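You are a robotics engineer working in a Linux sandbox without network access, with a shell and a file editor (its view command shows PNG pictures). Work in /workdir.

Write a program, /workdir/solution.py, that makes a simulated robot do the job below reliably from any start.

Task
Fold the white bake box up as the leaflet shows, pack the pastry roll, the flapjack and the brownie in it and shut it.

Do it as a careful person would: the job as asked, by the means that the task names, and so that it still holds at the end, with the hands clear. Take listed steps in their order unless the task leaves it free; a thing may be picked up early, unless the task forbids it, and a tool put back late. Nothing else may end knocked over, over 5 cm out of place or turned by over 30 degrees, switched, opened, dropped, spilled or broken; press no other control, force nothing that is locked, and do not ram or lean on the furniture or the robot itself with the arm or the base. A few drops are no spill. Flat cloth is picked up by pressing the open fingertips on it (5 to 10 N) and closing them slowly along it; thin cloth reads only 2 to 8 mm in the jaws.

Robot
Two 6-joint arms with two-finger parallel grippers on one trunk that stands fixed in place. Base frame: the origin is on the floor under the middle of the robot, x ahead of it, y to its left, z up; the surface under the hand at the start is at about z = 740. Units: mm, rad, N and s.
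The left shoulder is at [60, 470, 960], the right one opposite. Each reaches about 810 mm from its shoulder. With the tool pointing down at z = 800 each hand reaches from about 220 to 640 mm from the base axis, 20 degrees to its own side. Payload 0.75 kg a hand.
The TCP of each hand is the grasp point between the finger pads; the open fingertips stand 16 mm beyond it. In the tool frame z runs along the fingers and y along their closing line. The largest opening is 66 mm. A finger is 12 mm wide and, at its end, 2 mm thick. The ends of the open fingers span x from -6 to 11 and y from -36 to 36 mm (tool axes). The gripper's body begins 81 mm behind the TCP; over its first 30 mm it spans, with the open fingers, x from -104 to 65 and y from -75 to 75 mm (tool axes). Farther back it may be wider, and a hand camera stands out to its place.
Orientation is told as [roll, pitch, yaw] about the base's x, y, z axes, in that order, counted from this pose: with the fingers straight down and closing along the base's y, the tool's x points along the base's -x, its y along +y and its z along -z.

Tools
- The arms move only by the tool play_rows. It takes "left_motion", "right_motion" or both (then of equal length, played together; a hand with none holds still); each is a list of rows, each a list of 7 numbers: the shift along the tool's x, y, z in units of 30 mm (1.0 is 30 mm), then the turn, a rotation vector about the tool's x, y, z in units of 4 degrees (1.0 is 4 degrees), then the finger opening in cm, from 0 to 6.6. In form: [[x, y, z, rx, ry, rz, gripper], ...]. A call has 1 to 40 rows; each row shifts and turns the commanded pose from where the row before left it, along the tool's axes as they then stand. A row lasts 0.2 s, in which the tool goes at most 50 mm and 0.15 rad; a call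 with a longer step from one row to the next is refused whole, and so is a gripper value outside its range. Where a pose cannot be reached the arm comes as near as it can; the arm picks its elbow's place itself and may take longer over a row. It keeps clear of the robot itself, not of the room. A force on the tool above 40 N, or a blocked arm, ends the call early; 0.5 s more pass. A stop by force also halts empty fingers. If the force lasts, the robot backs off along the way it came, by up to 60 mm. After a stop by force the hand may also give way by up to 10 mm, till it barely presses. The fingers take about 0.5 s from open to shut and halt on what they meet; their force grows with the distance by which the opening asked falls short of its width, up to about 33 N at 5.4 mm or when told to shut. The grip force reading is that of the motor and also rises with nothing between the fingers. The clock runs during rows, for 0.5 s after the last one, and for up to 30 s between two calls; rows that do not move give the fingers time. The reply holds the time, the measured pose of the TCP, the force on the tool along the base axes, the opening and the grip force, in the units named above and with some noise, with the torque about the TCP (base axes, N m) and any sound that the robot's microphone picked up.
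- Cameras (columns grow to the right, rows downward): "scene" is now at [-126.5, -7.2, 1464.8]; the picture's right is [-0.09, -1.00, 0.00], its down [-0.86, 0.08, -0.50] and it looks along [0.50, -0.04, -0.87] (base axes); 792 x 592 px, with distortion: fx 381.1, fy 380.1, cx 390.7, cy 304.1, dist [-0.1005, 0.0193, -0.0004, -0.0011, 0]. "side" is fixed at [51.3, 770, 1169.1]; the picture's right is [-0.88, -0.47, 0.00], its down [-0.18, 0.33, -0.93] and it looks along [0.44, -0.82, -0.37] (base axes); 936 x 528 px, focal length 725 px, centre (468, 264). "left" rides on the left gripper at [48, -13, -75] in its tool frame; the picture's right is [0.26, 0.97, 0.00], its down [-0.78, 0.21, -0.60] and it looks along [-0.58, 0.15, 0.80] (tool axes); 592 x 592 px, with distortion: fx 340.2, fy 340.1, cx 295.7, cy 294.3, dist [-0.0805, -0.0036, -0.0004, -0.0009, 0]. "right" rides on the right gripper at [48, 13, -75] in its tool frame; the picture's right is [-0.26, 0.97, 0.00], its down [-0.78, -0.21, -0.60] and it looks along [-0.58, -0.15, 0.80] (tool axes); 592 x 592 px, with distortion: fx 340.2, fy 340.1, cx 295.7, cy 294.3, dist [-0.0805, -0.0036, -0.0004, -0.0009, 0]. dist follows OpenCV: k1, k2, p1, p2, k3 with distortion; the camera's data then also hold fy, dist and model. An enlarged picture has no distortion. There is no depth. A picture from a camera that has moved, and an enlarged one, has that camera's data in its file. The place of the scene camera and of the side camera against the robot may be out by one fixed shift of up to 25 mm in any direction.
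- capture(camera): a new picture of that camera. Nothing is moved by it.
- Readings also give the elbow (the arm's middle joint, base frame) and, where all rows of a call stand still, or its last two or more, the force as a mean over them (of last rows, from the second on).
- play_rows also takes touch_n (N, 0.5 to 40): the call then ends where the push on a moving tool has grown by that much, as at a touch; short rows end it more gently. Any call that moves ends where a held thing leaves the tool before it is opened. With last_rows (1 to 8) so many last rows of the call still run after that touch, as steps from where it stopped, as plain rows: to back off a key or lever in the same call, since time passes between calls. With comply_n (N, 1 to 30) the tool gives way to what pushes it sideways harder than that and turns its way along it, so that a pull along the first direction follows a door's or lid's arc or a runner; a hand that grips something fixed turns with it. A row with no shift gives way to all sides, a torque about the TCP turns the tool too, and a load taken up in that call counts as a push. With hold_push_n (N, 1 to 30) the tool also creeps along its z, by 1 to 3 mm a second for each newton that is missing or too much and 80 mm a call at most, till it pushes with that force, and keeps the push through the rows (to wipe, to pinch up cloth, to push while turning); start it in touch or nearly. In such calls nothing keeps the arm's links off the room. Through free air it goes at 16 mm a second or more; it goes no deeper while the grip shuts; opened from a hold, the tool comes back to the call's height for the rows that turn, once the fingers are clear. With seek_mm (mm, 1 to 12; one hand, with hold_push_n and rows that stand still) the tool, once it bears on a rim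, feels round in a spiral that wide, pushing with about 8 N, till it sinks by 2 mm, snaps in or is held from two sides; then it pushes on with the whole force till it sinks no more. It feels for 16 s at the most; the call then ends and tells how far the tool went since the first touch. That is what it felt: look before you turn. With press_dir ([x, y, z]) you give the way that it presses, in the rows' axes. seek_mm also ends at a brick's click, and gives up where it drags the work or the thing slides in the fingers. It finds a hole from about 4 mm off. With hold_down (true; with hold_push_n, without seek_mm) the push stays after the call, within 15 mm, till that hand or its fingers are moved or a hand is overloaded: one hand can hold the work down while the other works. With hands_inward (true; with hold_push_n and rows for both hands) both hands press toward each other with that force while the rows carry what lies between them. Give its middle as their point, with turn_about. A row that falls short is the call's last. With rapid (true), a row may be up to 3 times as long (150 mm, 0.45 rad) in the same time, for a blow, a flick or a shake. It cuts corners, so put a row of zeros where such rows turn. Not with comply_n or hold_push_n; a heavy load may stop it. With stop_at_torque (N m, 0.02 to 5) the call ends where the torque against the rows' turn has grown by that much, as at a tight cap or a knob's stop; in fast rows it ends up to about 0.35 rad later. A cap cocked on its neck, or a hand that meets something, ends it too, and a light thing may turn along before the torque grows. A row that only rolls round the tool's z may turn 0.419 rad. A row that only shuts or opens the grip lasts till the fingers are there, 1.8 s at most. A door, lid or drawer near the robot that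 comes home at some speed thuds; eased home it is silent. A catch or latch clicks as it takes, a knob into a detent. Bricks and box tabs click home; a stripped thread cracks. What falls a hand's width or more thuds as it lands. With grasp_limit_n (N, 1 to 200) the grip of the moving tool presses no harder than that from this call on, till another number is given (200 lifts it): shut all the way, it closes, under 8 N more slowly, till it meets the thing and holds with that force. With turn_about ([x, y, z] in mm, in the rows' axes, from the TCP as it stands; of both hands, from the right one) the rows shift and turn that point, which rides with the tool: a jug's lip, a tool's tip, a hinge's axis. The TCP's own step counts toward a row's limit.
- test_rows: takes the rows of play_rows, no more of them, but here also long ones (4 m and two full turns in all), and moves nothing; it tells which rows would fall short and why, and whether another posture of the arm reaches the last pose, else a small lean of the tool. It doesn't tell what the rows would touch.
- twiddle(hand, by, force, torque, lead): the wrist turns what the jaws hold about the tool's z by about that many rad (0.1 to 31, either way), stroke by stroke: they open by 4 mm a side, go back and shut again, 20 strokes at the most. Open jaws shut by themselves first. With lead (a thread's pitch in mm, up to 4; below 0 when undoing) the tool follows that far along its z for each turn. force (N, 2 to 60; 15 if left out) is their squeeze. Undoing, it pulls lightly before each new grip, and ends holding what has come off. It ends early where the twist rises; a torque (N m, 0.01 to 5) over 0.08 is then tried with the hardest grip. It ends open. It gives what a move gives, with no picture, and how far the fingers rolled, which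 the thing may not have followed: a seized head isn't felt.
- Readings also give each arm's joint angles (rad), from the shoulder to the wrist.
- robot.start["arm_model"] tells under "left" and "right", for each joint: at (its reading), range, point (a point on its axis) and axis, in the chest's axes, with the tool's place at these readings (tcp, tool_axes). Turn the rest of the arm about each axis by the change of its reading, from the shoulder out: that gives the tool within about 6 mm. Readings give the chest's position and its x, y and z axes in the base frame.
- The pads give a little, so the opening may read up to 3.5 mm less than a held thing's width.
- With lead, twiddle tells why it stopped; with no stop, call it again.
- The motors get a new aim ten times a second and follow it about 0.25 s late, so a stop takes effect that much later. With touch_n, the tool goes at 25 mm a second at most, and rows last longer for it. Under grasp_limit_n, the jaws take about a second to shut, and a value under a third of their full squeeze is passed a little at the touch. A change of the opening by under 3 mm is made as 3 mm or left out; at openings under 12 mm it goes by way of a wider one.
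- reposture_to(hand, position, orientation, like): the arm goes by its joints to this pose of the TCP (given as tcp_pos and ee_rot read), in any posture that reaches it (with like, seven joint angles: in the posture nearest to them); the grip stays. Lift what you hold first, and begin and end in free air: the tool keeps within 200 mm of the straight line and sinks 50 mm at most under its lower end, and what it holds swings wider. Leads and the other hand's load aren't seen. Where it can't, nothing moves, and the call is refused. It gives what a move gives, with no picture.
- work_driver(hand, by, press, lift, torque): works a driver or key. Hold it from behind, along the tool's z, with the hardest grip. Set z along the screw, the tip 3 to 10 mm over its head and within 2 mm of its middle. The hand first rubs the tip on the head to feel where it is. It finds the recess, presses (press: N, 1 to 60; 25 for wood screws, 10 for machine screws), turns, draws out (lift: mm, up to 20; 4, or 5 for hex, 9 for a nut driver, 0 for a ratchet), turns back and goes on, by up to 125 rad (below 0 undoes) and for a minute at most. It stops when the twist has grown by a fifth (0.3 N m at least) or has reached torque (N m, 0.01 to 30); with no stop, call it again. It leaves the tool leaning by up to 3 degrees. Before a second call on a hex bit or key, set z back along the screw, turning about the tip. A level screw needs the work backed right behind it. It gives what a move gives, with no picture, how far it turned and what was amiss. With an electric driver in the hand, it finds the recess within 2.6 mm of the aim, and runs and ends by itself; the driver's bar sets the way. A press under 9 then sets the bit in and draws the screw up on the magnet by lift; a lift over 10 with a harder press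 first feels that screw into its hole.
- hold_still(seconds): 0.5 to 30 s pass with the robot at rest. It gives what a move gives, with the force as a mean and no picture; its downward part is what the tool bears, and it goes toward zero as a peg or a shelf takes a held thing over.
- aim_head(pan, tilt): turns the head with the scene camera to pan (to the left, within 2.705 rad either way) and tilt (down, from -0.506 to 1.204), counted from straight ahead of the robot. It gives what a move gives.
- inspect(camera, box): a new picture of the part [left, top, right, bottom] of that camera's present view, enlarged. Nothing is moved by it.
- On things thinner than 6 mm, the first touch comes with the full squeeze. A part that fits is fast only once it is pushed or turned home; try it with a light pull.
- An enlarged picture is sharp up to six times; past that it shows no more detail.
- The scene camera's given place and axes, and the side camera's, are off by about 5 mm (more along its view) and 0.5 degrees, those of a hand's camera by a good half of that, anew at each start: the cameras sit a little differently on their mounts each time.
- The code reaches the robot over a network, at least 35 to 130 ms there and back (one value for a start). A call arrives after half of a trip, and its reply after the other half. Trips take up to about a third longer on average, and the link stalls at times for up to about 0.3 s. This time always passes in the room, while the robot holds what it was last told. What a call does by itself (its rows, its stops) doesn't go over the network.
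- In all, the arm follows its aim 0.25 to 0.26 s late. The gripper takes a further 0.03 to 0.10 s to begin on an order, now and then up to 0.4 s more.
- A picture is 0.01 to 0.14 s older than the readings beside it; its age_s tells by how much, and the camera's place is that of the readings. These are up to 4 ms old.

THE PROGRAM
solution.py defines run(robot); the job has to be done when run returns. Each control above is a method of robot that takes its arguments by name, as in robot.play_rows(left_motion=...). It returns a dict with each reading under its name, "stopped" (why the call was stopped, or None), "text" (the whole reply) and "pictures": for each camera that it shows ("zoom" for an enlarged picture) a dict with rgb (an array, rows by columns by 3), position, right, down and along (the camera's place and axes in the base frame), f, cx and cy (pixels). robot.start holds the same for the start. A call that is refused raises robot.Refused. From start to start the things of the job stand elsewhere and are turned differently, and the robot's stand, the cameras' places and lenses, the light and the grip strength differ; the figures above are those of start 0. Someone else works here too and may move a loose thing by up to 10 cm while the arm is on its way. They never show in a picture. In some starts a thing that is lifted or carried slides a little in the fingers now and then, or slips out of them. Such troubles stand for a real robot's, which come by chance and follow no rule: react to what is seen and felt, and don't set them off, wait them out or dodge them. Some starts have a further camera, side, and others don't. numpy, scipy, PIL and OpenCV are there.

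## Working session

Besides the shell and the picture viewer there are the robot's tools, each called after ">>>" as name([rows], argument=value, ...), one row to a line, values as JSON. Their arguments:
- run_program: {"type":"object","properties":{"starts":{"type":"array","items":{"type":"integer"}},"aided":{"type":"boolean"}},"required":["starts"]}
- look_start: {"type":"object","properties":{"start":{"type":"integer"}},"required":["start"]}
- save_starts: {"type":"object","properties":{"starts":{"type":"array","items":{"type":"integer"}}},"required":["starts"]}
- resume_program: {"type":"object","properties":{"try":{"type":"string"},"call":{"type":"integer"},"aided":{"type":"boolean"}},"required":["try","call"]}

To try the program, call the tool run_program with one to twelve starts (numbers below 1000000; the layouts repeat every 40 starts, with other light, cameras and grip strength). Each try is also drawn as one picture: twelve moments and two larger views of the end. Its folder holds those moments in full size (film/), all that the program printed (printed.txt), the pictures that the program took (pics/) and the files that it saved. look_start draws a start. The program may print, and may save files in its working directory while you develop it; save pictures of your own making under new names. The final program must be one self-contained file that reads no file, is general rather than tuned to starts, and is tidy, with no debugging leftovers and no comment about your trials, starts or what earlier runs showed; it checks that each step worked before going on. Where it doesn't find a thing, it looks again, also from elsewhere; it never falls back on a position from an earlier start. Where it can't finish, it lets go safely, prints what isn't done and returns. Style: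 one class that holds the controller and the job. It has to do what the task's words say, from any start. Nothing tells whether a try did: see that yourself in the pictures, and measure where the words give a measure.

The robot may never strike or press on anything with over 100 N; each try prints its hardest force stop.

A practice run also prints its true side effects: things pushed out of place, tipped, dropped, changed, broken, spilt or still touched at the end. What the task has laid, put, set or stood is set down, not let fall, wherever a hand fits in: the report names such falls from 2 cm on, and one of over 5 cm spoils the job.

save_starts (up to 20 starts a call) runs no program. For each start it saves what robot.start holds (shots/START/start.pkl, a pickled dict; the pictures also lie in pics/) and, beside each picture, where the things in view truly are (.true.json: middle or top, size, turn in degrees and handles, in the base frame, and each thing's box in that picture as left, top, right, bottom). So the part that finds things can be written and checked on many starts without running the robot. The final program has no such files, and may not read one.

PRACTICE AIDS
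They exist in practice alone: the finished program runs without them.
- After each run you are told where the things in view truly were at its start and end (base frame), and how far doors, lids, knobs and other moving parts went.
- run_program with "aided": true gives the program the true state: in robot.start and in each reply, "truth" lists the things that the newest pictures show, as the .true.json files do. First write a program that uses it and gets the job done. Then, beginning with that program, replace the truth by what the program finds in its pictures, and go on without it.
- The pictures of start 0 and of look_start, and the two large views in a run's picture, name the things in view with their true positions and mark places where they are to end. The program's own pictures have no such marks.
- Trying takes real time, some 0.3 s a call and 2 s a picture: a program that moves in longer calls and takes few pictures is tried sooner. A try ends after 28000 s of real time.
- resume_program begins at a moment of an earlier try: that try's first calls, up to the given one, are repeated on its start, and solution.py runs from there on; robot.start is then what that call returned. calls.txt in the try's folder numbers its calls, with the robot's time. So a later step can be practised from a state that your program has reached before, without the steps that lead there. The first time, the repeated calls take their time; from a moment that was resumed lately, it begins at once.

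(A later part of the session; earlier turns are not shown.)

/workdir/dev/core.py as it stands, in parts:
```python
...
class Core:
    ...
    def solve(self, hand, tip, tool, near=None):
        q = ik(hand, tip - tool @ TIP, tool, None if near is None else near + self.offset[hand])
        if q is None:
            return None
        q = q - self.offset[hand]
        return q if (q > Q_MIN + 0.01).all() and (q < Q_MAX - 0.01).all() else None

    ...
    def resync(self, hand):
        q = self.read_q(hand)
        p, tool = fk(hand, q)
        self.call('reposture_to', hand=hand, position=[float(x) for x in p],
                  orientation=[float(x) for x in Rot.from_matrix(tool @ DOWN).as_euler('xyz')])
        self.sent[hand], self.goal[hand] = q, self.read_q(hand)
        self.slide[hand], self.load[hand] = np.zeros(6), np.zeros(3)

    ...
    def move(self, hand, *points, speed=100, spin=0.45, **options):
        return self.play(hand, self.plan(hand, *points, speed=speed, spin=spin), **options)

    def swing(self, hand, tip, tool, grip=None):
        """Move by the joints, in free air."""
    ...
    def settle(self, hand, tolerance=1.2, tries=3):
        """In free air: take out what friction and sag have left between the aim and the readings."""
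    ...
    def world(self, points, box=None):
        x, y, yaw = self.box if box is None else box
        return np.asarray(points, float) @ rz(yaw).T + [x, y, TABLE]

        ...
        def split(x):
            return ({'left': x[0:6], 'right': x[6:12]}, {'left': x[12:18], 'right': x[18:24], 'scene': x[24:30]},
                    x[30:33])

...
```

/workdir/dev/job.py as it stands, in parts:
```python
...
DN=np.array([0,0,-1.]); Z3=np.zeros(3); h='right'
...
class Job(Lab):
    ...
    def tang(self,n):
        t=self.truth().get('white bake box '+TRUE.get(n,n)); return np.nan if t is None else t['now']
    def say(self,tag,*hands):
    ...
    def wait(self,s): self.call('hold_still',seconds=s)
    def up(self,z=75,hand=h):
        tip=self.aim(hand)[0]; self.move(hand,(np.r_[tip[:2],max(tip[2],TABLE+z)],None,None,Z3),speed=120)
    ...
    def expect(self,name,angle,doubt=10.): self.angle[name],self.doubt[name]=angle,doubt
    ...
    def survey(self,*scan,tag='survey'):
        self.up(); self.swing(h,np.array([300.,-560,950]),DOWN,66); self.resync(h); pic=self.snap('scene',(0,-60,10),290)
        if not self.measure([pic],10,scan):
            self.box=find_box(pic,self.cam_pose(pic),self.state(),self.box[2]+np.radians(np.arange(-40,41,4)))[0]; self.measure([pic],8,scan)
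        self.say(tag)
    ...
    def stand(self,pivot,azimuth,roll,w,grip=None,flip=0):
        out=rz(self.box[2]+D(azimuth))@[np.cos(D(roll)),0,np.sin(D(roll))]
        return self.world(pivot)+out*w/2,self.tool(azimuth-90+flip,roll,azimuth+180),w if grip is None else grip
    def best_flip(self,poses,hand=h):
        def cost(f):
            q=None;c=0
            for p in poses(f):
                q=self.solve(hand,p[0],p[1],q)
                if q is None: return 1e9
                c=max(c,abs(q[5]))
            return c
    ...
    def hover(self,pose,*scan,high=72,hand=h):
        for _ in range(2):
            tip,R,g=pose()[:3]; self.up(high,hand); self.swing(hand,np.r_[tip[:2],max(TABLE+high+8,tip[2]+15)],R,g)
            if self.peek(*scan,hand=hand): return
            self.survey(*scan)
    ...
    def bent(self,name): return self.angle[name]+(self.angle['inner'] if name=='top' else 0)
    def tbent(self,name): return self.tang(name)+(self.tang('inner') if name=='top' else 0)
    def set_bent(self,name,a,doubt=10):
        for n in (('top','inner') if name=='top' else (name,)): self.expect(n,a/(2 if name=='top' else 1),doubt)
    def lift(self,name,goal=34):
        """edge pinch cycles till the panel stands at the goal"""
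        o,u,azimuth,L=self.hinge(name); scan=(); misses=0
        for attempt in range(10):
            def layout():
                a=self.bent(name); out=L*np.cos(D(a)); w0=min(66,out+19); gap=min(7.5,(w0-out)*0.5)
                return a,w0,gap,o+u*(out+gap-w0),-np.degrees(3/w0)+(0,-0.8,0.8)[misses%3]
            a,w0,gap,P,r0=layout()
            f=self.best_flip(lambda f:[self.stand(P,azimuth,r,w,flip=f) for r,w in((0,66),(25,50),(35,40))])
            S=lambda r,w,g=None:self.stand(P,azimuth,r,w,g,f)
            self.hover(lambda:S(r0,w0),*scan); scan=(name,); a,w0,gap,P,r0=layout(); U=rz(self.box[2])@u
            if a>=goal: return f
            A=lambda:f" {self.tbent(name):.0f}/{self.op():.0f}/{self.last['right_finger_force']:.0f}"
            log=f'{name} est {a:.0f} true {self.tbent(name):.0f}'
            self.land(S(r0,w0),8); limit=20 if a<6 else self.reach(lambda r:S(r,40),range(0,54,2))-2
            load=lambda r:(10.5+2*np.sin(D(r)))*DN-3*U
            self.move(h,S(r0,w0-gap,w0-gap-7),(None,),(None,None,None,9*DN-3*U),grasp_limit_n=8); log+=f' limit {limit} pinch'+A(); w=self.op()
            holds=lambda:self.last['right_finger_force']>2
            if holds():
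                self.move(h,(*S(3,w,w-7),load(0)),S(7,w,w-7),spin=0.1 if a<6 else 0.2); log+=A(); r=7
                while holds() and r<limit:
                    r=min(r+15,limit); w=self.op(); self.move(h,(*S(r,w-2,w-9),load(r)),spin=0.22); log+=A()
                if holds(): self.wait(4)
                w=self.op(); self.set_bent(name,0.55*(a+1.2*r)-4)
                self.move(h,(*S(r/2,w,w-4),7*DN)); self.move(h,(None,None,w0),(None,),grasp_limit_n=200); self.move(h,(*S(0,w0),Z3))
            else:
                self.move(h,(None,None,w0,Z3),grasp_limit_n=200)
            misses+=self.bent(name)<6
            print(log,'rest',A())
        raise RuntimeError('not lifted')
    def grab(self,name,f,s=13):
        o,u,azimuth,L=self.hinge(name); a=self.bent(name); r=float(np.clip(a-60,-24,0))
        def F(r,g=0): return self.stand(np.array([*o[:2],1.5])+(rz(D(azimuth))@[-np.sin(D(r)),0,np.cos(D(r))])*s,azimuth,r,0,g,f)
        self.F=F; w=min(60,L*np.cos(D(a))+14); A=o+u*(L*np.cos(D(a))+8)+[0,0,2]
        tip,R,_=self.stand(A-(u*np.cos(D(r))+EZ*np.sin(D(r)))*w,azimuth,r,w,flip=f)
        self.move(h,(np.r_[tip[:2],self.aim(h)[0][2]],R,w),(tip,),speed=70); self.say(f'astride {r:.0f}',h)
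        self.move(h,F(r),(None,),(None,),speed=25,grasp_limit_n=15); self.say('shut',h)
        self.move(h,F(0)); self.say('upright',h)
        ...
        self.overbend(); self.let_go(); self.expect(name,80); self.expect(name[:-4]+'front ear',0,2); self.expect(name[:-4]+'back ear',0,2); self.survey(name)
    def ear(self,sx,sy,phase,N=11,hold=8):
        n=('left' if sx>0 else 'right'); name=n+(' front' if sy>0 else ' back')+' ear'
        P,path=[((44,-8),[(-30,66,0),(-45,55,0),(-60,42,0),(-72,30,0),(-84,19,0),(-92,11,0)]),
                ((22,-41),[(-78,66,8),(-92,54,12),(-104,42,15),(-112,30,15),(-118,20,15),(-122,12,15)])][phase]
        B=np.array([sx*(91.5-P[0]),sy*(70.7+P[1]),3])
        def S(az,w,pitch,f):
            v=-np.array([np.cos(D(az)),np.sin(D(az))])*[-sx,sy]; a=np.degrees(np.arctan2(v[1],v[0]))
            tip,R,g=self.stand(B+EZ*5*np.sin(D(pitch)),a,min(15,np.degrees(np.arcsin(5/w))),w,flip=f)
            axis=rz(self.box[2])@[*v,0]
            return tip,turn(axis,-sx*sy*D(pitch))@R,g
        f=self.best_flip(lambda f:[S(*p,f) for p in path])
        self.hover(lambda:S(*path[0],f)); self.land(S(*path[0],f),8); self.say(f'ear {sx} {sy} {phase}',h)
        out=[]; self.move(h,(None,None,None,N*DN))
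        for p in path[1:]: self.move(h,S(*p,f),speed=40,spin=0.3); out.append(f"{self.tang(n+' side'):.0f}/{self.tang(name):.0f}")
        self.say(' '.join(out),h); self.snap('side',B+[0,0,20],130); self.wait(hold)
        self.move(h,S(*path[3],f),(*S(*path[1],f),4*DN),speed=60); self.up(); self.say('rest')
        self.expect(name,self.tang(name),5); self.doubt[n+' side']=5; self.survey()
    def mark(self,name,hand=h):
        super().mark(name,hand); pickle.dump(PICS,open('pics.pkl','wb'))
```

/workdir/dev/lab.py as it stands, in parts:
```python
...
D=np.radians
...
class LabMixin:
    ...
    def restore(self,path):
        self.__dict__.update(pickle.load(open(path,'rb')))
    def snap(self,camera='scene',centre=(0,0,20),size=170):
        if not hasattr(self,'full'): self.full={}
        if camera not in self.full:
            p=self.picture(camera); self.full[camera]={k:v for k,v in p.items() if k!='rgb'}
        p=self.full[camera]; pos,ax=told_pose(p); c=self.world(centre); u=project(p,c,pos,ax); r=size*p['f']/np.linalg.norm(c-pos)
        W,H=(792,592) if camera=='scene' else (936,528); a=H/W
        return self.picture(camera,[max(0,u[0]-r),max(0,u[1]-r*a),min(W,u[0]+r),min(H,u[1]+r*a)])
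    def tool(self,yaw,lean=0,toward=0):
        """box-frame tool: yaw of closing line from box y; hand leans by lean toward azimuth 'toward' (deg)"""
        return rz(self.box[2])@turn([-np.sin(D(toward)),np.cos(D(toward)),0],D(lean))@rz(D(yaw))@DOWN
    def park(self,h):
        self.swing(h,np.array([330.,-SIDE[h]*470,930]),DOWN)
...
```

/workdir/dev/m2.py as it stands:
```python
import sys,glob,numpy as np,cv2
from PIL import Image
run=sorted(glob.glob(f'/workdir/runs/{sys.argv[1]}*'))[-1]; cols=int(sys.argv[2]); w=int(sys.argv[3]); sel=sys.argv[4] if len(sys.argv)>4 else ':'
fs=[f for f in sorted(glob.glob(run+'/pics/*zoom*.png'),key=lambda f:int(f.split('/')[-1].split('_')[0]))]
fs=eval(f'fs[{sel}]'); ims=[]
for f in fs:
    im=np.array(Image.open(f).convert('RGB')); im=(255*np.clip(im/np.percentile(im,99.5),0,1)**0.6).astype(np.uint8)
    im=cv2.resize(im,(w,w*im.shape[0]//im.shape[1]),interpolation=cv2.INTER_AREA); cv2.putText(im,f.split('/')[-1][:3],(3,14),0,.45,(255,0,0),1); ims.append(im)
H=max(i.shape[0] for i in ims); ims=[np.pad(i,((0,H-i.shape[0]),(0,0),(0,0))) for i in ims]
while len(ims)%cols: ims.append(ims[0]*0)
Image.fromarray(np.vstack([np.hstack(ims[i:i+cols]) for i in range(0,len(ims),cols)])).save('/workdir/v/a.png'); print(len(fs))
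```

```bash
cd /workdir; python - <<'E'
s=open('dev/job.py').read()
a=s.index('    def ear(self'); b=s.index('    def mark(')
s=s[:a]+'''    def leaning(self,hand,tip,lean,spin=0):
        d=SHOULDER[hand]-tip; az=np.arctan2(d[1],d[0])
        return rz(az+np.pi)@ry(-D(lean))@rz(D(spin))@DOWN
    def pin(self,at,lean=33,press=9):
        l='left'; tip=self.world(at); R=self.leaning(l,tip,lean)
        self.up(75,l); self.swing(l,tip+[0,0,75],R,0); self.move(l,(tip+[0,0,9],)); self.settle(l)
        self.move(l,(tip+[0,0,2],),(None,None,None,press*DN),speed=20,grasp_limit_n=10); self.say('pin',l)
    def unpin(self,park=True):
        l='left'; self.move(l,(None,None,None,Z3)); self.up(90,l)
        if park: self.park(l)
    def ear(self,sx,sy,top=153):
        n=('left' if sx>0 else 'right'); name=n+(' front' if sy>0 else ' back')+' ear'
        def E(b,side,f,g=None):
            a=D(side); u=np.array([sx*np.cos(a),0,np.sin(a)]); m=np.array([-sx*np.sin(a),0,np.cos(a)])
            e=np.cos(D(b))*np.array([0,sy,0])+np.sin(D(b))*m
            return self.world(np.array([sx*91.5,sy*70.7,1.5])+u*34+e*36),self.tool(-90*sy+sx*sy*b+f),g
        a=self.angle[name]; f=self.best_flip(lambda f:[E(b,88,f) for b in np.linspace(a,top,6)]) if sy<0 else 0
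        print('flip',f,[np.round(self.solve(h,*E(b,88,f)[:2])[5],2) if self.solve(h,*E(b,88,f)[:2]) is not None else None for b in (0,50,100,top)])
        self.hover(lambda:E(a,self.angle[n+' side'],f,24))
        self.move(h,(np.r_[E(a,self.angle[n+' side'],f)[0][:2],self.aim(h)[0][2]],),E(a,self.angle[n+' side'],f),speed=70)
        self.move(h,(None,None,0),grasp_limit_n=5); self.say(f'ear {sx} {sy}',h)
        self.move(h,*[E(b,88,f) for b in np.linspace(a,top,11)[1:]]); self.say('top',h); self.wait(8)
        self.move(h,*[E(b,86,f) for b in np.linspace(top,92,5)[1:]]); self.move(h,(None,None,16),grasp_limit_n=200); self.up(); self.expect(name,90,5); self.say('rest')
'''+s[b:]
open('dev/job.py','w').write(s)
E
cat > solution.py <<'E'
import sys; sys.path.insert(0,'/workdir/dev')
from job import *
def run(robot):
    j=Job(robot); j.restore('/workdir/runs/026_start16/b.pkl')
    j.survey(); j.resync('left')
    for sx in (-1,1):
        j.pin((-sx*60,158,3))
        for sy in (1,-1): j.ear(sx,sy)
        j.unpin(sx>0)
    j.survey(); j.mark('c')
E
```

```text
(no output)
```

>>> resume_program(try="026_start16", call=222, aided=true)

```text
start 16: the program crashed; ended at 546 s after 20 calls; force stops 0; side effects: bake box inner is still touched; bake box right front ear is still touched; picture: runs/028_start16/film.png
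truly, at the start (base frame, mm): white bake box middle [400.0, -53.0, 741.0], turned -178.0 degrees; pastry roll middle [580.0, 286.0, 758.0], turned -76.0 degrees; white bake box inside top [400.0, -55.0, 743.0], turned -178.0 degrees; flapjack middle [506.0, 273.0, 755.0], turned -85.0 degrees; brownie middle [429.0, 260.0, 756.0], turned -72.0 degrees; white bake box right side middle [283.0, -56.0, 741.0], turned to 0.0 degrees (shut 90.0, open 0.0); white bake box back wall middle [403.0, -153.0, 741.0], turned to -0.0 degrees (shut 90.0, open 0.0); white bake box right back ear middle [286.0, -156.0, 741.0], turned to 0.0 degrees (shut 90.0, open 0.0); white bake box front wall middle [397.0, 47.0, 741.0], turned to -0.0 degrees (shut 90.0, open 0.0); white bake box right front ear middle [280.0, 43.0, 741.0], turned to -0.0 degrees (shut 90.0, open 0.0); white bake box wall top middle [396.0, 75.0, 741.0], turned to -0.0 degrees (shut 90.0, open 0.0); white bake box left side middle [517.0, -50.0, 741.0], turned to 0.0 degrees (shut 90.0, open 0.0); white bake box inner wall middle [396.0, 104.0, 741.0], turned to -0.0 degrees (shut 90.0, open 0.0); baking sheet middle [506.0, 273.0, 744.0], turned -80.0 degrees; white bake box left back ear middle [520.0, -149.0, 741.0], turned to 0.0 degrees (shut 90.0, open 0.0); white bake box lid middle [405.0, -247.0, 741.0], turned to 0.0 degrees (shut 90.0, open 0.0)
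truly, at the end (base frame, mm): white bake box middle [377.0, -231.0, 742.0], turned -179.0 degrees; pastry roll middle [580.0, 286.0, 758.0], turned -76.0 degrees; white bake box inside top [377.0, -233.0, 743.0], turned -179.0 degrees; flapjack middle [506.0, 273.0, 755.0], turned -85.0 degrees; brownie middle [429.0, 260.0, 756.0], turned -72.0 degrees; white bake box right front ear middle [280.0, -133.0, 767.0], turned to -2.4 degrees (shut 90.0, open 0.0); white bake box inner wall middle [375.0, -74.0, 741.0], turned to 0.1 degrees (shut 90.0, open 0.0); white bake box wall top middle [375.0, -103.0, 741.0], turned to -0.1 degrees (shut 90.0, open 0.0); white bake box left front ear middle [471.0, -130.0, 767.0], turned to -1.1 degrees (shut 90.0, open 0.0); white bake box front wall middle [376.0, -132.0, 741.0], turned to -0.0 degrees (shut 90.0, open 0.0); white bake box right side middle [283.0, -233.0, 767.0], turned to 82.9 degrees (shut 90.0, open 0.0); white bake box left side middle [472.0, -230.0, 767.0], turned to 83.5 degrees (shut 90.0, open 0.0); white bake box right back ear middle [284.0, -332.0, 767.0], turned to -1.0 degrees (shut 90.0, open 0.0); white bake box back wall middle [379.0, -331.0, 742.0], turned to 0.0 degrees (shut 90.0, open 0.0); box leaflet middle [671.0, -123.0, 873.0], turned -91.0 degrees; white bake box left back ear middle [474.0, -329.0, 767.0], turned to -1.0 degrees (shut 90.0, open 0.0)
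truly, parts that move: white bake box right side turns from 90 (shut) to 0 (open) degrees: 0 at the start, 0 to 82.9 on the way, 82.9 at the end; white bake box back wall turns from 90 (shut) to 0 (open) degrees: -0 at the start, -0 to -0 on the way, 0 at the end; white bake box right back ear turns from 90 (shut) to 0 (open) degrees: 0 at the start, -1 to 0 on the way, -1 at the end; white bake box front wall turns from 90 (shut) to 0 (open) degrees: -0 at the start, -0.1 to 0.1 on the way, -0 at the end; white bake box right front ear turns from 90 (shut) to 0 (open) degrees: -0 at the start, -2.4 to -0 on the way, -2.4 at the end; white bake box wall top turns from 90 (shut) to 0 (open) degrees: -0 at the start, -0.1 to -0 on the way, -0.1 at the end; white bake box left side turns from 90 (shut) to 0 (open) degrees: 0 at the start, 0 to 83.5 on the way, 83.5 at the end; white bake box inner wall turns from 90 (shut) to 0 (open) degrees: -0 at the start, -0 to 0.1 on the way, 0.1 at the end
  <223> right joints allow a turn about the tool's z of: [3.316, -2.618]
  <226> 2.74 times; it has an f, cx and cy of its own
[226] survey: box 377,-231,1 t0 err -0,-0,0.1 LSnan(83) LBE-1 RS82 RBE-1
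  <228> left joints allow a turn about the tool's z of: [2.967, -2.967]
[236] pin: box 377,-231,1 t0 err -1,-0,0.1 LS84 LFE-1 LBE-1 RS82 RFE-1 | tip [ 60. 159.   6.] e [0. 1. 1.] w0 g23
flip 0 [np.float64(2.51), np.float64(-2.97), np.float64(-2.15), np.float64(-1.23)]
  <240> taken
[242] ear -1 1: box 377,-231,1 t0 err -0,-1,-0.1 LS84 LFE-1 LBE-1 RS83 RFE-2 RBE-1 | tip [-97. 106.  33.] e [-0. -0. -3.] w4 g7
Traceback (most recent call last):
  File "solution.py", line 8, in run
    for sy in (1,-1): j.ear(sx,sy)
                      ~~~~~^^^^^^^
  File "/workdir/dev/job.py", line 166, in ear
    self.move(h,*[E(b,88,f) for b in np.linspace(a,top,11)[1:]]); self.say('top',h); self.wait(8)
    ~~~~~~~~~^^^^^^^^^^^^^^^^^^^^^^^^^^^^^^^^^^^^^^^^^^^^^^^^^^^
  File "/workdir/dev/core.py", line 293, in move
    return self.play(hand, self.plan(hand, *points, speed=speed, spin=spin), **options)
                           ~~~~~~~~~^^^^^^^^^^^^^^^^^^^^^^^^^^^^^^^^^^^^^^^
  File "/workdir/dev/core.py", line 287, in plan
    raise RuntimeError(f'the {hand} hand cannot reach {np.round(new[0])}')
RuntimeError: the right hand cannot reach [ 309. -137.  776.]
```

```bash
cd /workdir; ls runs/028_start16/film | head -20; python - <<'E'
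from PIL import Image
import glob
fs=sorted(glob.glob('/workdir/runs/028_start16/film/*'))
print([(f.split('/')[-1],Image.open(f).size) for f in fs][-3:])
E
```

```text
00_497s.png
01_497s.png
02_497s.png
03_523s.png
04_523s.png
05_523s.png
06_523s.png
07_523s.png
08_523s.png
09_546s.png
10_546s.png
11_546s.png
[('09_546s.png', (640, 400)), ('10_546s.png', (640, 400)), ('11_546s.png', (640, 400))]
```

View /workdir/runs/028_start16/film.png

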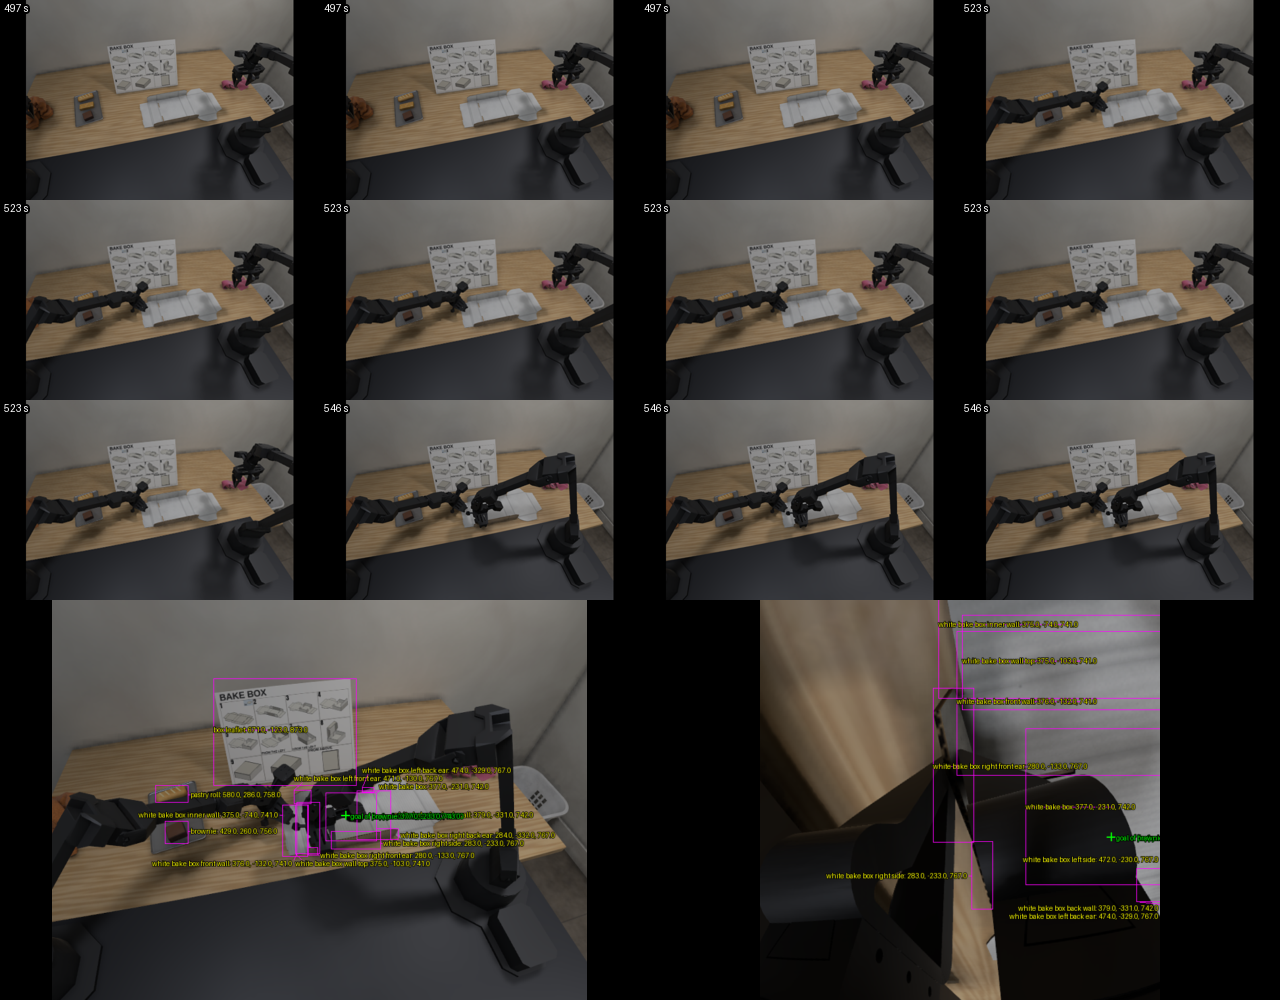

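```bash
cd /workdir; python - <<'E'
s=open('dev/job.py').read()
s=s.replace(" for b in np.linspace(a,top,6)]) if sy<0 else 0"," for b in np.linspace(a,top,6)])")
a=s.index("        print('flip',f"); b=s.index("        self.hover(lambda:E(")
s=s[:a]+s[b:]
s=s.replace("""                q=self.solve(hand,p[0],p[1],q)
                if q is None: return 1e9""","""                q=self.solve(hand,p[0],p[1],q)
                if q is None: return 1e9""")
open('dev/job.py','w').write(s)
E
sed -i 's/-sx\*60,158/-sx*68,158/' solution.py
```

```text
(no output)
```

>>> resume_program(try="026_start16", call=222, aided=true)

```text
start 16: the program ran to its end; ended at 715 s after 75 calls; force stops 0; side effects: none; picture: runs/029_start16/film.png
truly, at the start (base frame, mm): white bake box middle [400.0, -53.0, 741.0], turned -178.0 degrees; pastry roll middle [580.0, 286.0, 758.0], turned -76.0 degrees; white bake box inside top [400.0, -55.0, 743.0], turned -178.0 degrees; flapjack middle [506.0, 273.0, 755.0], turned -85.0 degrees; brownie middle [429.0, 260.0, 756.0], turned -72.0 degrees; white bake box right side middle [283.0, -56.0, 741.0], turned to 0.0 degrees (shut 90.0, open 0.0); white bake box back wall middle [403.0, -153.0, 741.0], turned to -0.0 degrees (shut 90.0, open 0.0); white bake box right back ear middle [286.0, -156.0, 741.0], turned to 0.0 degrees (shut 90.0, open 0.0); white bake box front wall middle [397.0, 47.0, 741.0], turned to -0.0 degrees (shut 90.0, open 0.0); white bake box right front ear middle [280.0, 43.0, 741.0], turned to -0.0 degrees (shut 90.0, open 0.0); white bake box wall top middle [396.0, 75.0, 741.0], turned to -0.0 degrees (shut 90.0, open 0.0); white bake box left side middle [517.0, -50.0, 741.0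], turned to 0.0 degrees (shut 90.0, open 0.0); white bake box inner wall middle [396.0, 104.0, 741.0], turned to -0.0 degrees (shut 90.0, open 0.0); baking sheet middle [506.0, 273.0, 744.0], turned -80.0 degrees; white bake box left back ear middle [520.0, -149.0, 741.0], turned to 0.0 degrees (shut 90.0, open 0.0); white bake box lid middle [405.0, -247.0, 741.0], turned to 0.0 degrees (shut 90.0, open 0.0)
truly, at the end (base frame, mm): white bake box middle [384.0, -235.0, 742.0], turned -177.0 degrees; pastry roll middle [580.0, 286.0, 758.0], turned -76.0 degrees; white bake box inside top [384.0, -237.0, 743.0], turned -177.0 degrees; flapjack middle [506.0, 273.0, 755.0], turned -85.0 degrees; brownie middle [429.0, 260.0, 756.0], turned -72.0 degrees; white bake box lid flap middle [398.0, -519.0, 742.0], turned to 0.0 degrees (shut 90.0, open 0.0); white bake box right lid wing middle [288.0, -438.0, 742.0], turned to 0.2 degrees (shut 90.0, open 0.0); white bake box lid middle [394.0, -429.0, 741.0], turned to 0.2 degrees (shut 90.0, open 0.0); orange t-shirt middle [534.0, 604.0, 775.0], its own corners (two of the hem, then the upper outer ends) [[594.0, 628.0, 741.0], [543.0, 581.0, 741.0], [428.0, 615.0, 741.0], [510.0, 643.0, 741.0]], the middle of its top edge [518.0, 625.0, 817.0], 17% lying open; white bake box right back ear middle [319.0, -309.0, 772.0], turned to 90.0 degrees (shut 90.0, open 0.0); lens cloth middle [487.0, -726.0, 756.0], its own corners [[459.0, -652.0, 741.0], [467.0, -733.0, 741.0], [551.0, -842.0, 741.0], [429.0, -752.0, 741.0]], 24% lying open; white bake box left lid wing middle [500.0, -427.0, 742.0], turned to 0.2 degrees (shut 90.0, open 0.0); white bake box back wall middle [389.0, -335.0, 742.0], turned to -0.1 degrees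 (shut 90.0, open 0.0); baking sheet middle [506.0, 273.0, 744.0], turned -80.0 degrees; white bake box left back ear middle [453.0, -303.0, 770.0], turned to 90.4 degrees (shut 90.0, open 0.0); white bake box right side middle [288.0, -240.0, 767.0], turned to 79.1 degrees (shut 90.0, open 0.0)
truly, parts that move: white bake box right side turns from 90 (shut) to 0 (open) degrees: 0 at the start, 0 to 83.6 on the way, 79.1 at the end; white bake box back wall turns from 90 (shut) to 0 (open) degrees: -0 at the start, -1.1 to 0.3 on the way, -0.1 at the end; white bake box right back ear turns from 90 (shut) to 0 (open) degrees: 0 at the start, -2.6 to 151.9 on the way, 90 at the end; white bake box front wall turns from 90 (shut) to 0 (open) degrees: -0 at the start, -3.6 to 0.1 on the way, -0.5 at the end; white bake box right front ear turns from 90 (shut) to 0 (open) degrees: -0 at the start, -2.4 to 156 on the way, 92.5 at the end; white bake box wall top turns from 90 (shut) to 0 (open) degrees: -0 at the start, -0.1 to 1.7 on the way, -0.1 at the end; white bake box left side turns from 90 (shut) to 0 (open) degrees: 0 at the start, 0 to 88 on the way, 84 at the end; white bake box inner wall turns from 90 (shut) to 0 (open) degrees: -0 at the start, -0 to 2.3 on the way, 0.5 at the end
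  <223> right joints allow a turn about the tool's z of: [3.316, -2.618]
  <226> 2.74 times; it has an f, cx and cy of its own
[226] survey: box 377,-231,1 t0 err -0,-0,0.1 LSnan(83) LBE-1 RS82 RBE-1
  <228> left joints allow a turn about the tool's z of: [2.967, -2.967]
[236] pin: box 377,-231,1 t0 err -1,-0,0.1 LS84 LFE-1 LBE-1 RS82 RFE-1 | tip [ 69. 158.   6.] e [1. 0. 1.] w0 g22
  <240> taken
[242] ear -1 1: box 377,-231,1 t0 err -1,-3,-0.1 LS84 LFE-1 LBE-1 RS83 RFE-2 RBE-1 | tip [-96. 105.  32.] e [ 0. -2. -3.] w4 g8
[243] top: box 382,-233,2 t0 err -5,-1,-1.3 fr-2 LS83 LFE-1 LBE-1 RS83 RFE155(-1) RBE-1 | tip [-78.  40.  36.] e [-2.  1. -0.] w4 g5
[247] rest: box 382,-233,2 t0 err -5,-1,-1.3 LS83 LFE-1 LBE-1 RS83 RFE93(90) RBE-1
[252] ear -1 -1: box 381,-233,2 t0 err 1,-1,0.4 fr-1 LS83 LFE-1 RS84 RFE93(90) RBE-3 | tip [ -98. -108.   32.] e [-2. -1. -4.] w4 g8
[253] top: box 384,-234,3 t0 err -1,-1,-0.5 fr-2 in1 LS83 LFE-1 RS80(84) RFE93(90) RBE151(-1) | tip [-77. -37.  37.] e [-0.  1.  1.] w4 g6
[257] rest: box 384,-234,3 t0 err -2,-1,-0.6 fr-1 LS83 LFE-1 RS79(84) RFE93(90) RBE90
[266] pin: box 384,-234,3 t0 err -2,-1,-0.5 LSnan(83) LFE-1 LBE-1 RS79(84) RFE93(90) RBE90 | tip [-67. 159.   6.] e [1. 1. 1.] w0 g23
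[272] ear 1 1: box 384,-235,3 t0 err -0,1,0.4 LS88(83) LFE-1 LBE-1 RS79(83) RFE93 RBE90 | tip [ 95. 107.  31.] e [-1.  1. -5.] w3 g7
[273] top: box 384,-235,3 t2 err -1,1,0.4 fr-2 to2 in2 ba-1 LS88(83) LFE152(-1) LBE-1 RS79(83) RFE93 RBE90 | tip [77. 38. 36.] e [ 1. -1. -0.] w3 g7
[277] rest: box 384,-235,3 t0 err -1,1,0.5 fr-1 LS84 LFE91 RS79(83) RFE93 RBE90
[282] ear 1 -1: box 384,-235,3 t0 err 1,-1,0.1 fr-1 LS87(84) LFE91 RSnan(83) RFE93 RBE90 | tip [  95. -106.   34.] e [-1.  1. -1.] w3 g4
[283] top: box 383,-236,3 t0 err 2,0,0.3 fr-1 in1 LS86(84) LFE91 LBE151(-1) RS79(83) RFE93 RBE90 | tip [ 76. -38.  37.] e [-1.  0.  1.] w3 g7
[287] rest: box 384,-236,3 t0 err 1,0,-0.0 LS84 LFE91 LBE90 RSnan(83) RFE92 RBE90
[296] survey: box 384,-235,3 t0 err -1,-1,0.1 LSnan(83) LFEnan(92) LBE90 RS79(83) RFEnan(94) RBE90
saved c at call 297
```

```bash
cd /workdir; python - <<'E'
s=open('dev/job.py').read()
s=s.replace("E(b,88,f) for b in np.linspace(a,top,11)","E(b,92,f) for b in np.linspace(a,top,11)").replace("E(b,86,f)","E(b,90,f)")
b=s.index('    def mark(')
s=s[:b]+'''    def inner_point(self,phi,beta,d,off=0.,x=0.):
        v=lambda a:np.array([0,np.cos(D(a)),np.sin(D(a))])
        return np.array([x,74,1.5])+51.2*v(phi)+6.7*v(phi+beta/2)+d*v(phi+beta)+off*v(phi+beta-90)
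    def fb(self): return f" {self.tang('front'):.0f}/{self.tang('top'):.0f}+{self.tang('inner'):.0f}"
    def raise_front(self):
        f=self.lift('top'); self.grab('top',f,17); print(self.fb())
        def P(phi,r,N=0): return (*self.stand(self.inner_point(phi,90+r-phi,12),90,r,0,0,f),N*np.array([*(rz(self.box[2])@[0,-np.cos(D(phi)),0])[:2],-np.sin(D(phi))]))
        for p in ((0,10),(15,28),(30,48),(45,62,3),(60,62,8),(75,62,8),(90,62,8)):
            self.move(h,P(*p),speed=40,spin=0.3); self.say(f'{p}'+self.fb(),h)
        self.snap('side',(0,70,30),130); self.wait(8)
        self.move(h,P(75,50,6),P(58,30),speed=40); self.say('back',h); self.move(h,(None,None,25),(None,),grasp_limit_n=200)
        tip,R=self.aim(h); self.move(h,(tip-R[:,2]*50,)); self.up(130)
        self.expect('front',53); self.set_bent('top',60); self.survey()
    def fold_over(self):
        phi,beta=self.tang('front'),self.tbent('top'); print('est',self.angle['front'],self.bent('top'),'true',phi,beta)
        f=self.best_flip(lambda f:[self.stand(self.inner_point(phi,beta,36),90,0,66,flip=f)])
        def S(phi,beta,d=36,off=1.5,w=66,g=None): return self.stand(self.inner_point(phi,beta,d,off),90,0,w,g,f)
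        self.hover(lambda:S(phi,beta,36,14),high=115); self.move(h,S(phi,beta,36,14)); self.move(h,S(phi,beta),speed=40)
        for p in ((phi+8,beta+30),(72,108),(82,122),(88,138),(90,152,36,1.5,50),(90,165,36,1.5,30)):
            self.move(h,S(*p),speed=40); self.say(f'{np.round(p)}'+self.fb(),h)
            if p[0] in (72,88): self.snap('side',(0,70,30),130)
        self.move(h,S(90,180,36,1.5,10,0),(None,),(None,),speed=30,grasp_limit_n=200); self.say('squeezed'+self.fb(),h); self.snap('side',(0,70,30),130)
        self.move(h,(None,None,24),(None,)); self.say('open'+self.fb(),h); self.up()
        self.expect('front',90,3); self.set_bent('top',180,3); self.survey()
'''+s[b:]
open('dev/job.py','w').write(s)
E
cat > solution.py <<'E'
import sys; sys.path.insert(0,'/workdir/dev')
from job import *
def run(robot):
    j=Job(robot); j.restore('/workdir/runs/029_start16/c.pkl')
    j.survey(); j.raise_front(); j.mark('d'); j.fold_over(); j.mark('e')
E
```

```text
(no output)
```

>>> resume_program(try="029_start16", call=297, aided=true)

```text
start 16: the program crashed; ended at 976 s after 150 calls; force stops 0; side effects: none; picture: runs/030_start16/film.png
truly, at the start (base frame, mm): white bake box middle [400.0, -53.0, 741.0], turned -178.0 degrees; pastry roll middle [580.0, 286.0, 758.0], turned -76.0 degrees; white bake box inside top [400.0, -55.0, 743.0], turned -178.0 degrees; flapjack middle [506.0, 273.0, 755.0], turned -85.0 degrees; brownie middle [429.0, 260.0, 756.0], turned -72.0 degrees; white bake box right side middle [283.0, -56.0, 741.0], turned to 0.0 degrees (shut 90.0, open 0.0); white bake box back wall middle [403.0, -153.0, 741.0], turned to -0.0 degrees (shut 90.0, open 0.0); white bake box right back ear middle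 [286.0, -156.0, 741.0], turned to 0.0 degrees (shut 90.0, open 0.0); white bake box front wall middle [397.0, 47.0, 741.0], turned to -0.0 degrees (shut 90.0, open 0.0); white bake box right front ear middle [280.0, 43.0, 741.0], turned to -0.0 degrees (shut 90.0, open 0.0); white bake box wall top middle [396.0, 75.0, 741.0], turned to -0.0 degrees (shut 90.0, open 0.0); white bake box left side middle [517.0, -50.0, 741.0], turned to 0.0 degrees (shut 90.0, open 0.0); white bake box inner wall middle [396.0, 104.0, 741.0], turned to -0.0 degrees (shut 90.0, open 0.0); baking sheet middle [506.0, 273.0, 744.0], turned -80.0 degrees; white bake box left back ear middle [520.0, -149.0, 741.0], turned to 0.0 degrees (shut 90.0, open 0.0); white bake box lid middle [405.0, -247.0, 741.0], turned to 0.0 degrees (shut 90.0, open 0.0)
truly, at the end (base frame, mm): white bake box middle [390.0, -279.0, 742.0], turned -176.0 degrees; pastry roll middle [580.0, 286.0, 758.0], turned -76.0 degrees; white bake box inside top [390.0, -281.0, 743.0], turned -176.0 degrees; flapjack middle [506.0, 273.0, 755.0], turned -85.0 degrees; brownie middle [429.0, 260.0, 756.0], turned -72.0 degrees; white bake box inner wall middle [379.0, -122.0, 742.0], turned to 0.4 degrees (shut 90.0, open 0.0); white bake box wall top middle [381.0, -151.0, 742.0], turned to 0.3 degrees (shut 90.0, open 0.0); white bake box front wall middle [383.0, -179.0, 742.0], turned to -0.0 degrees (shut 90.0, open 0.0); white bake box left front ear middle [450.0, -204.0, 770.0], turned to 90.0 degrees (shut 90.0, open 0.0); white bake box right front ear middle [318.0, -214.0, 772.0], turned to 91.8 degrees (shut 90.0, open 0.0); white bake box left side middle [484.0, -272.0, 767.0], turned to 83.6 degrees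 (shut 90.0, open 0.0); white bake box right side middle [294.0, -286.0, 767.0], turned to 79.0 degrees (shut 90.0, open 0.0); white bake box left back ear middle [461.0, -345.0, 770.0], turned to 89.7 degrees (shut 90.0, open 0.0); white bake box right back ear middle [327.0, -355.0, 772.0], turned to 89.3 degrees (shut 90.0, open 0.0); white bake box back wall middle [397.0, -378.0, 742.0], turned to 0.0 degrees (shut 90.0, open 0.0); box leaflet middle [671.0, -123.0, 873.0], turned -91.0 degrees
truly, parts that move: white bake box right side turns from 90 (shut) to 0 (open) degrees: 0 at the start, 0 to 83.6 on the way, 79 at the end; white bake box back wall turns from 90 (shut) to 0 (open) degrees: -0 at the start, -1.1 to 0.3 on the way, 0 at the end; white bake box right back ear turns from 90 (shut) to 0 (open) degrees: 0 at the start, -2.6 to 151.9 on the way, 89.3 at the end; white bake box front wall turns from 90 (shut) to 0 (open) degrees: -0 at the start, -3.6 to 0.1 on the way, -0 at the end; white bake box right front ear turns from 90 (shut) to 0 (open) degrees: -0 at the start, -2.4 to 156 on the way, 91.8 at the end; white bake box wall top turns from 90 (shut) to 0 (open) degrees: -0 at the start, -0.1 to 14.1 on the way, 0.3 at the end; white bake box left side turns from 90 (shut) to 0 (open) degrees: 0 at the start, 0 to 88 on the way, 83.6 at the end; white bake box inner wall turns from 90 (shut) to 0 (open) degrees: -0 at the start, -0 to 13.6 on the way, 0.4 at the end
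  <298> right joints allow a turn about the tool's z of: [3.316, -2.618]
  <301> 2.76 times; it has an f, cx and cy of its own
[301] survey: box 384,-235,3 t0 err -1,-1,0.1 LSnan(83) LFEnan(92) LBE90 RS79(82) RFEnan(94) RBE90
  <306> taken
top est 0 true 0 limit 20 pinch 1/58/7 11/58/5 26/57/7 rest  1/66/0
top est 1 true 1 limit 20 pinch 1/60/7 12/59/7 27/58/8 rest  1/66/0
top est 1 true 1 limit 20 pinch 1/62/8 12/62/6 28/61/7 rest  1/66/0
top est 1 true 1 limit 20 pinch 1/59/6 11/59/9 26/58/6 rest  1/66/0
top est 1 true 1 limit 20 pinch 1/62/8 12/61/8 27/60/8 rest  1/66/0
top est 1 true 1 limit 20 pinch 1/59/7 11/58/6 26/57/8 rest  0/66/0
top est 1 true 0 limit 20 pinch 1/60/8 11/60/8 27/59/4 rest  1/66/0
top est 1 true 1 limit 20 pinch 1/60/8 12/60/7 27/59/8 rest  1/66/0
top est 1 true 1 limit 20 pinch 1/59/4 11/58/5 27/57/7 rest  1/66/0
top est 0 true 1 limit 20 pinch 0/58/6 11/58/5 26/57/7 rest  1/66/0
Traceback (most recent call last):
  File "solution.py", line 5, in run
    j.survey(); j.raise_front(); j.mark('d'); j.fold_over(); j.mark('e')
                ~~~~~~~~~~~~~^^
  File "/workdir/dev/job.py", line 172, in raise_front
    f=self.lift('top'); self.grab('top',f,17); print(self.fb())
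  File "/workdir/dev/job.py", line 122, in lift
    raise RuntimeError('not lifted')
RuntimeError: not lifted
```

```bash
cd /workdir; sed -i 's/limit=20 if a<6 else/limit=(34 if name=="top" else 20) if a<6 else/' dev/job.py; sed -i 's/for attempt in range(10)/for attempt in range(6)/' dev/job.py
```

```text
(no output)
```

>>> resume_program(try="029_start16", call=297, aided=true)

```text
start 16: the program crashed; ended at 866 s after 80 calls; force stops 0; side effects: none; picture: runs/031_start16/film.png
truly, at the start (base frame, mm): white bake box middle [400.0, -53.0, 741.0], turned -178.0 degrees; pastry roll middle [580.0, 286.0, 758.0], turned -76.0 degrees; white bake box inside top [400.0, -55.0, 743.0], turned -178.0 degrees; flapjack middle [506.0, 273.0, 755.0], turned -85.0 degrees; brownie middle [429.0, 260.0, 756.0], turned -72.0 degrees; white bake box right side middle [283.0, -56.0, 741.0], turned to 0.0 degrees (shut 90.0, open 0.0); white bake box back wall middle [403.0, -153.0, 741.0], turned to -0.0 degrees (shut 90.0, open 0.0); white bake box right back ear middle [286.0, -156.0, 741.0], turned to 0.0 degrees (shut 90.0, open 0.0); white bake box front wall middle [397.0, 47.0, 741.0], turned to -0.0 degrees (shut 90.0, open 0.0); white bake box right front ear middle [280.0, 43.0, 741.0], turned to -0.0 degrees (shut 90.0, open 0.0); white bake box wall top middle [396.0, 75.0, 741.0], turned to -0.0 degrees (shut 90.0, open 0.0); white bake box left side middle [517.0, -50.0, 741.0], turned to 0.0 degrees (shut 90.0, open 0.0); white bake box inner wall middle [396.0, 104.0, 741.0], turned to -0.0 degrees (shut 90.0, open 0.0); baking sheet middle [506.0, 273.0, 744.0], turned -80.0 degrees; white bake box left back ear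 middle [520.0, -149.0, 741.0], turned to 0.0 degrees (shut 90.0, open 0.0); white bake box lid middle [405.0, -247.0, 741.0], turned to 0.0 degrees (shut 90.0, open 0.0)
truly, at the end (base frame, mm): white bake box middle [392.0, -279.0, 742.0], turned -177.0 degrees; pastry roll middle [580.0, 286.0, 758.0], turned -76.0 degrees; white bake box inside top [392.0, -281.0, 743.0], turned -177.0 degrees; flapjack middle [506.0, 273.0, 755.0], turned -85.0 degrees; brownie middle [429.0, 260.0, 756.0], turned -72.0 degrees; white bake box right lid wing middle [298.0, -483.0, 742.0], turned to 0.2 degrees (shut 90.0, open 0.0); white bake box lid flap middle [409.0, -563.0, 742.0], turned to 0.3 degrees (shut 90.0, open 0.0); white bake box lid middle [404.0, -473.0, 742.0], turned to -0.0 degrees (shut 90.0, open 0.0); white bake box right back ear middle [328.0, -354.0, 772.0], turned to 89.3 degrees (shut 90.0, open 0.0); orange t-shirt middle [534.0, 604.0, 775.0], its own corners (two of the hem, then the upper outer ends) [[594.0, 628.0, 741.0], [543.0, 581.0, 741.0], [428.0, 615.0, 741.0], [510.0, 643.0, 741.0]], the middle of its top edge [518.0, 625.0, 817.0], 17% lying open; white bake box back wall middle [398.0, -379.0, 742.0], turned to 0.0 degrees (shut 90.0, open 0.0); white bake box left lid wing middle [510.0, -470.0, 742.0], turned to 1.0 degrees (shut 90.0, open 0.0); lens cloth middle [487.0, -726.0, 756.0], its own corners [[459.0, -652.0, 741.0], [467.0, -733.0, 741.0], [551.0, -842.0, 741.0], [429.0, -752.0, 741.0]], 24% lying open; white bake box left back ear middle [462.0, -346.0, 770.0], turned to 89.7 degrees (shut 90.0, open 0.0); baking sheet middle [506.0, 273.0, 744.0], turned -80.0 degrees; white bake box right side middle [296.0, -285.0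, 767.0], turned to 79.0 degrees (shut 90.0, open 0.0)
truly, parts that move: white bake box right side turns from 90 (shut) to 0 (open) degrees: 0 at the start, 0 to 79.1 on the way, 79 at the end; white bake box back wall turns from 90 (shut) to 0 (open) degrees: -0 at the start, -0.1 to 4.5 on the way, 0 at the end; white bake box right back ear turns from 90 (shut) to 0 (open) degrees: 0 at the start, 0 to 90 on the way, 89.3 at the end; white bake box front wall turns from 90 (shut) to 0 (open) degrees: -0 at the start, -1.3 to 8.6 on the way, -0 at the end; white bake box right front ear turns from 90 (shut) to 0 (open) degrees: -0 at the start, -0 to 92.5 on the way, 91.9 at the end; white bake box wall top turns from 90 (shut) to 0 (open) degrees: -0 at the start, -0.1 to 125.8 on the way, 73.3 at the end; white bake box left side turns from 90 (shut) to 0 (open) degrees: 0 at the start, 0 to 84 on the way, 83.7 at the end; white bake box inner wall turns from 90 (shut) to 0 (open) degrees: -0 at the start, -0 to 14.6 on the way, 1.3 at the end
9: box 392,-254,5 t1 err -3,-5,-0.8 fr8(0) to98(25) in9(25) ba1 LS84 LFE90 LBE90 RS79(82) RFE92 RBE89 | tip [  2. 121.  32.] e [2. 0. 1.] w2 g16
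[360] (30, 48) 8/114+9: box 392,-257,5 t4 err -3,-2,-0.8 fr8(0) to114(25) in9(25) ba3(0) LS84 LFE90 LBE90 RS79(82) RFE92 RBE89 | tip [  1. 111.  39.] e [ 1.  1. -3.] w2 g15
[361] (45, 62, 3) 9/125+9: box 390,-268,5 t6 err -1,9,-0.9 fr9(0) to125(25) in9(25) ba4(0) LS84 LFE90 LBE90 RS79(82) RFE92 RBE89 | tip [-2. 96. 44.] e [-2. -3. -6.] w2 g15
[362] (60, 62, 8) 8/126+9: box 388,-283,5 t6 err 1,24,-0.9 fr8(0) to126(25) in9(25) ba4(0) li2 LS84 LFE90 LBE90 RS79(82) RFE92 RBE89 | tip [-4. 81. 43.] e [ -4.  -6. -15.] w2 g15
[363] (75, 62, 8) 8/125+9: box 387,-293,5 t7 err 2,34,-0.9 fr8(0) to125(25) in9(25) ba4(0) li3(0) LS84 LFE90 LBE90 RS79(82) RFE92 RBE89 | tip [-5. 71. 48.] e [ -5.  -3. -15.] w2 g15
[364] (90, 62, 8) 8/125+9: box 388,-305,5 t8 err 0,46,-1.0 fr8(0) to125(25) in9(25) ba4(0) li3(0) LS84 LFE90 LBE90 RS79(82) RFE92 RBE89 | tip [-5. 59. 51.] e [ -5.  -1. -13.] w2 g16
[367] back: box 391,-278,4 t9 err -3,19,0.3 fr5(0) to101(25) in5(25) ba4(0) LS84 LFE90 LBE90 RS79(82) RFE92 RBE89 | tip [ 2. 94. 62.] e [ 2. -2.  0.] w2 g15
  poor fit 375 98 410
  poor fit 375 222 371
[375] survey: box 392,-279,3 t0 err -0,-1,0.7 frnan(53) tonan(30) innan(30) LSnan(84) LFEnan(92) LBE90 LW1 RS79(82) RFEnan(94) RBE89
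saved d at call 376
est 53 60.0 true nan nan
Traceback (most recent call last):
  File "solution.py", line 5, in run
    j.survey(); j.raise_front(); j.mark('d'); j.fold_over(); j.mark('e')
                                              ~~~~~~~~~~~^^
  File "/workdir/dev/job.py", line 184, in fold_over
    self.hover(lambda:S(phi,beta,36,14),high=115); self.move(h,S(phi,beta,36,14)); self.move(h,S(phi,beta),speed=40)
    ~~~~~~~~~~^^^^^^^^^^^^^^^^^^^^^^^^^^^^^^^^^^^
  File "/workdir/dev/job.py", line 72, in hover
    tip,R,g=pose()[:3]; self.up(high,hand); self.swing(hand,np.r_[tip[:2],max(TABLE+high+8,tip[2]+15)],R,g)
                                            ~~~~~~~~~~^^^^^^^^^^^^^^^^^^^^^^^^^^^^^^^^^^^^^^^^^^^^^^^^^^^^^
  File "/workdir/dev/core.py", line 299, in swing
    raise RuntimeError(f'the {hand} hand cannot reach {np.round(tip)}')
RuntimeError: the right hand cannot reach [ nan  nan 863.]
```

```bash
cd /workdir; sed -n 4,14p runs/031_start16/printed.txt | cut -c1-200 | sed 's/LS8.*RBE[0-9]*//'; python dev/m2.py 031 2 600 1:
```

```text
  <306> taken
top est 0 true 0 limit 34 pinch 1/57/4 11/55/6 27/54/7 39/53/5 rest  7/66/1
  poor fit 322 29 91
top est 7 true 8 limit 50 pinch 8/59/6 18/59/5 36/58/6 52/55/6 65/54/8 rest  26/66/0
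top est 27 true 26 limit 50 pinch 26/57/7 38/55/7 57/52/6 75/48/7 90/45/7 rest  48/66/0
[355] astride -10: box 389,-259,4 t0 err -0,-0,0.1 to47(25) in1(25)  | tip [ -0. 144.  10.] e [-0.  0.  0.] w50 g0
[356] shut: box 391,-275,4 t0 err -2,15,0.0 to53(25) in4(25)  | tip [ -0. 128.  18.] e [-0. -1.  0.] w12 g4
[357] upright: box 393,-259,4 t0 err -4,0,-0.2 to80(25) in8(25)  | tip [  3. 126.  23.] e [3. 1. 4.] w2 g16
 -0/80+8
[358] (0, 10) -0/89+9: box 393,-255,4 t0 err -4,-4,-0.1 to89(25) in9(25)  | tip [  3. 128.  23.] e [3. 0. 4.] w2 g15
[359] (15, 28) 8/98+9: box 392,-254,5 t1 err -3,-5,-0.8 fr8(0) to98(25) in9(25) ba1  | tip [  2. 121.  32.] e [2. 0. 1.] w2 g16
2
```

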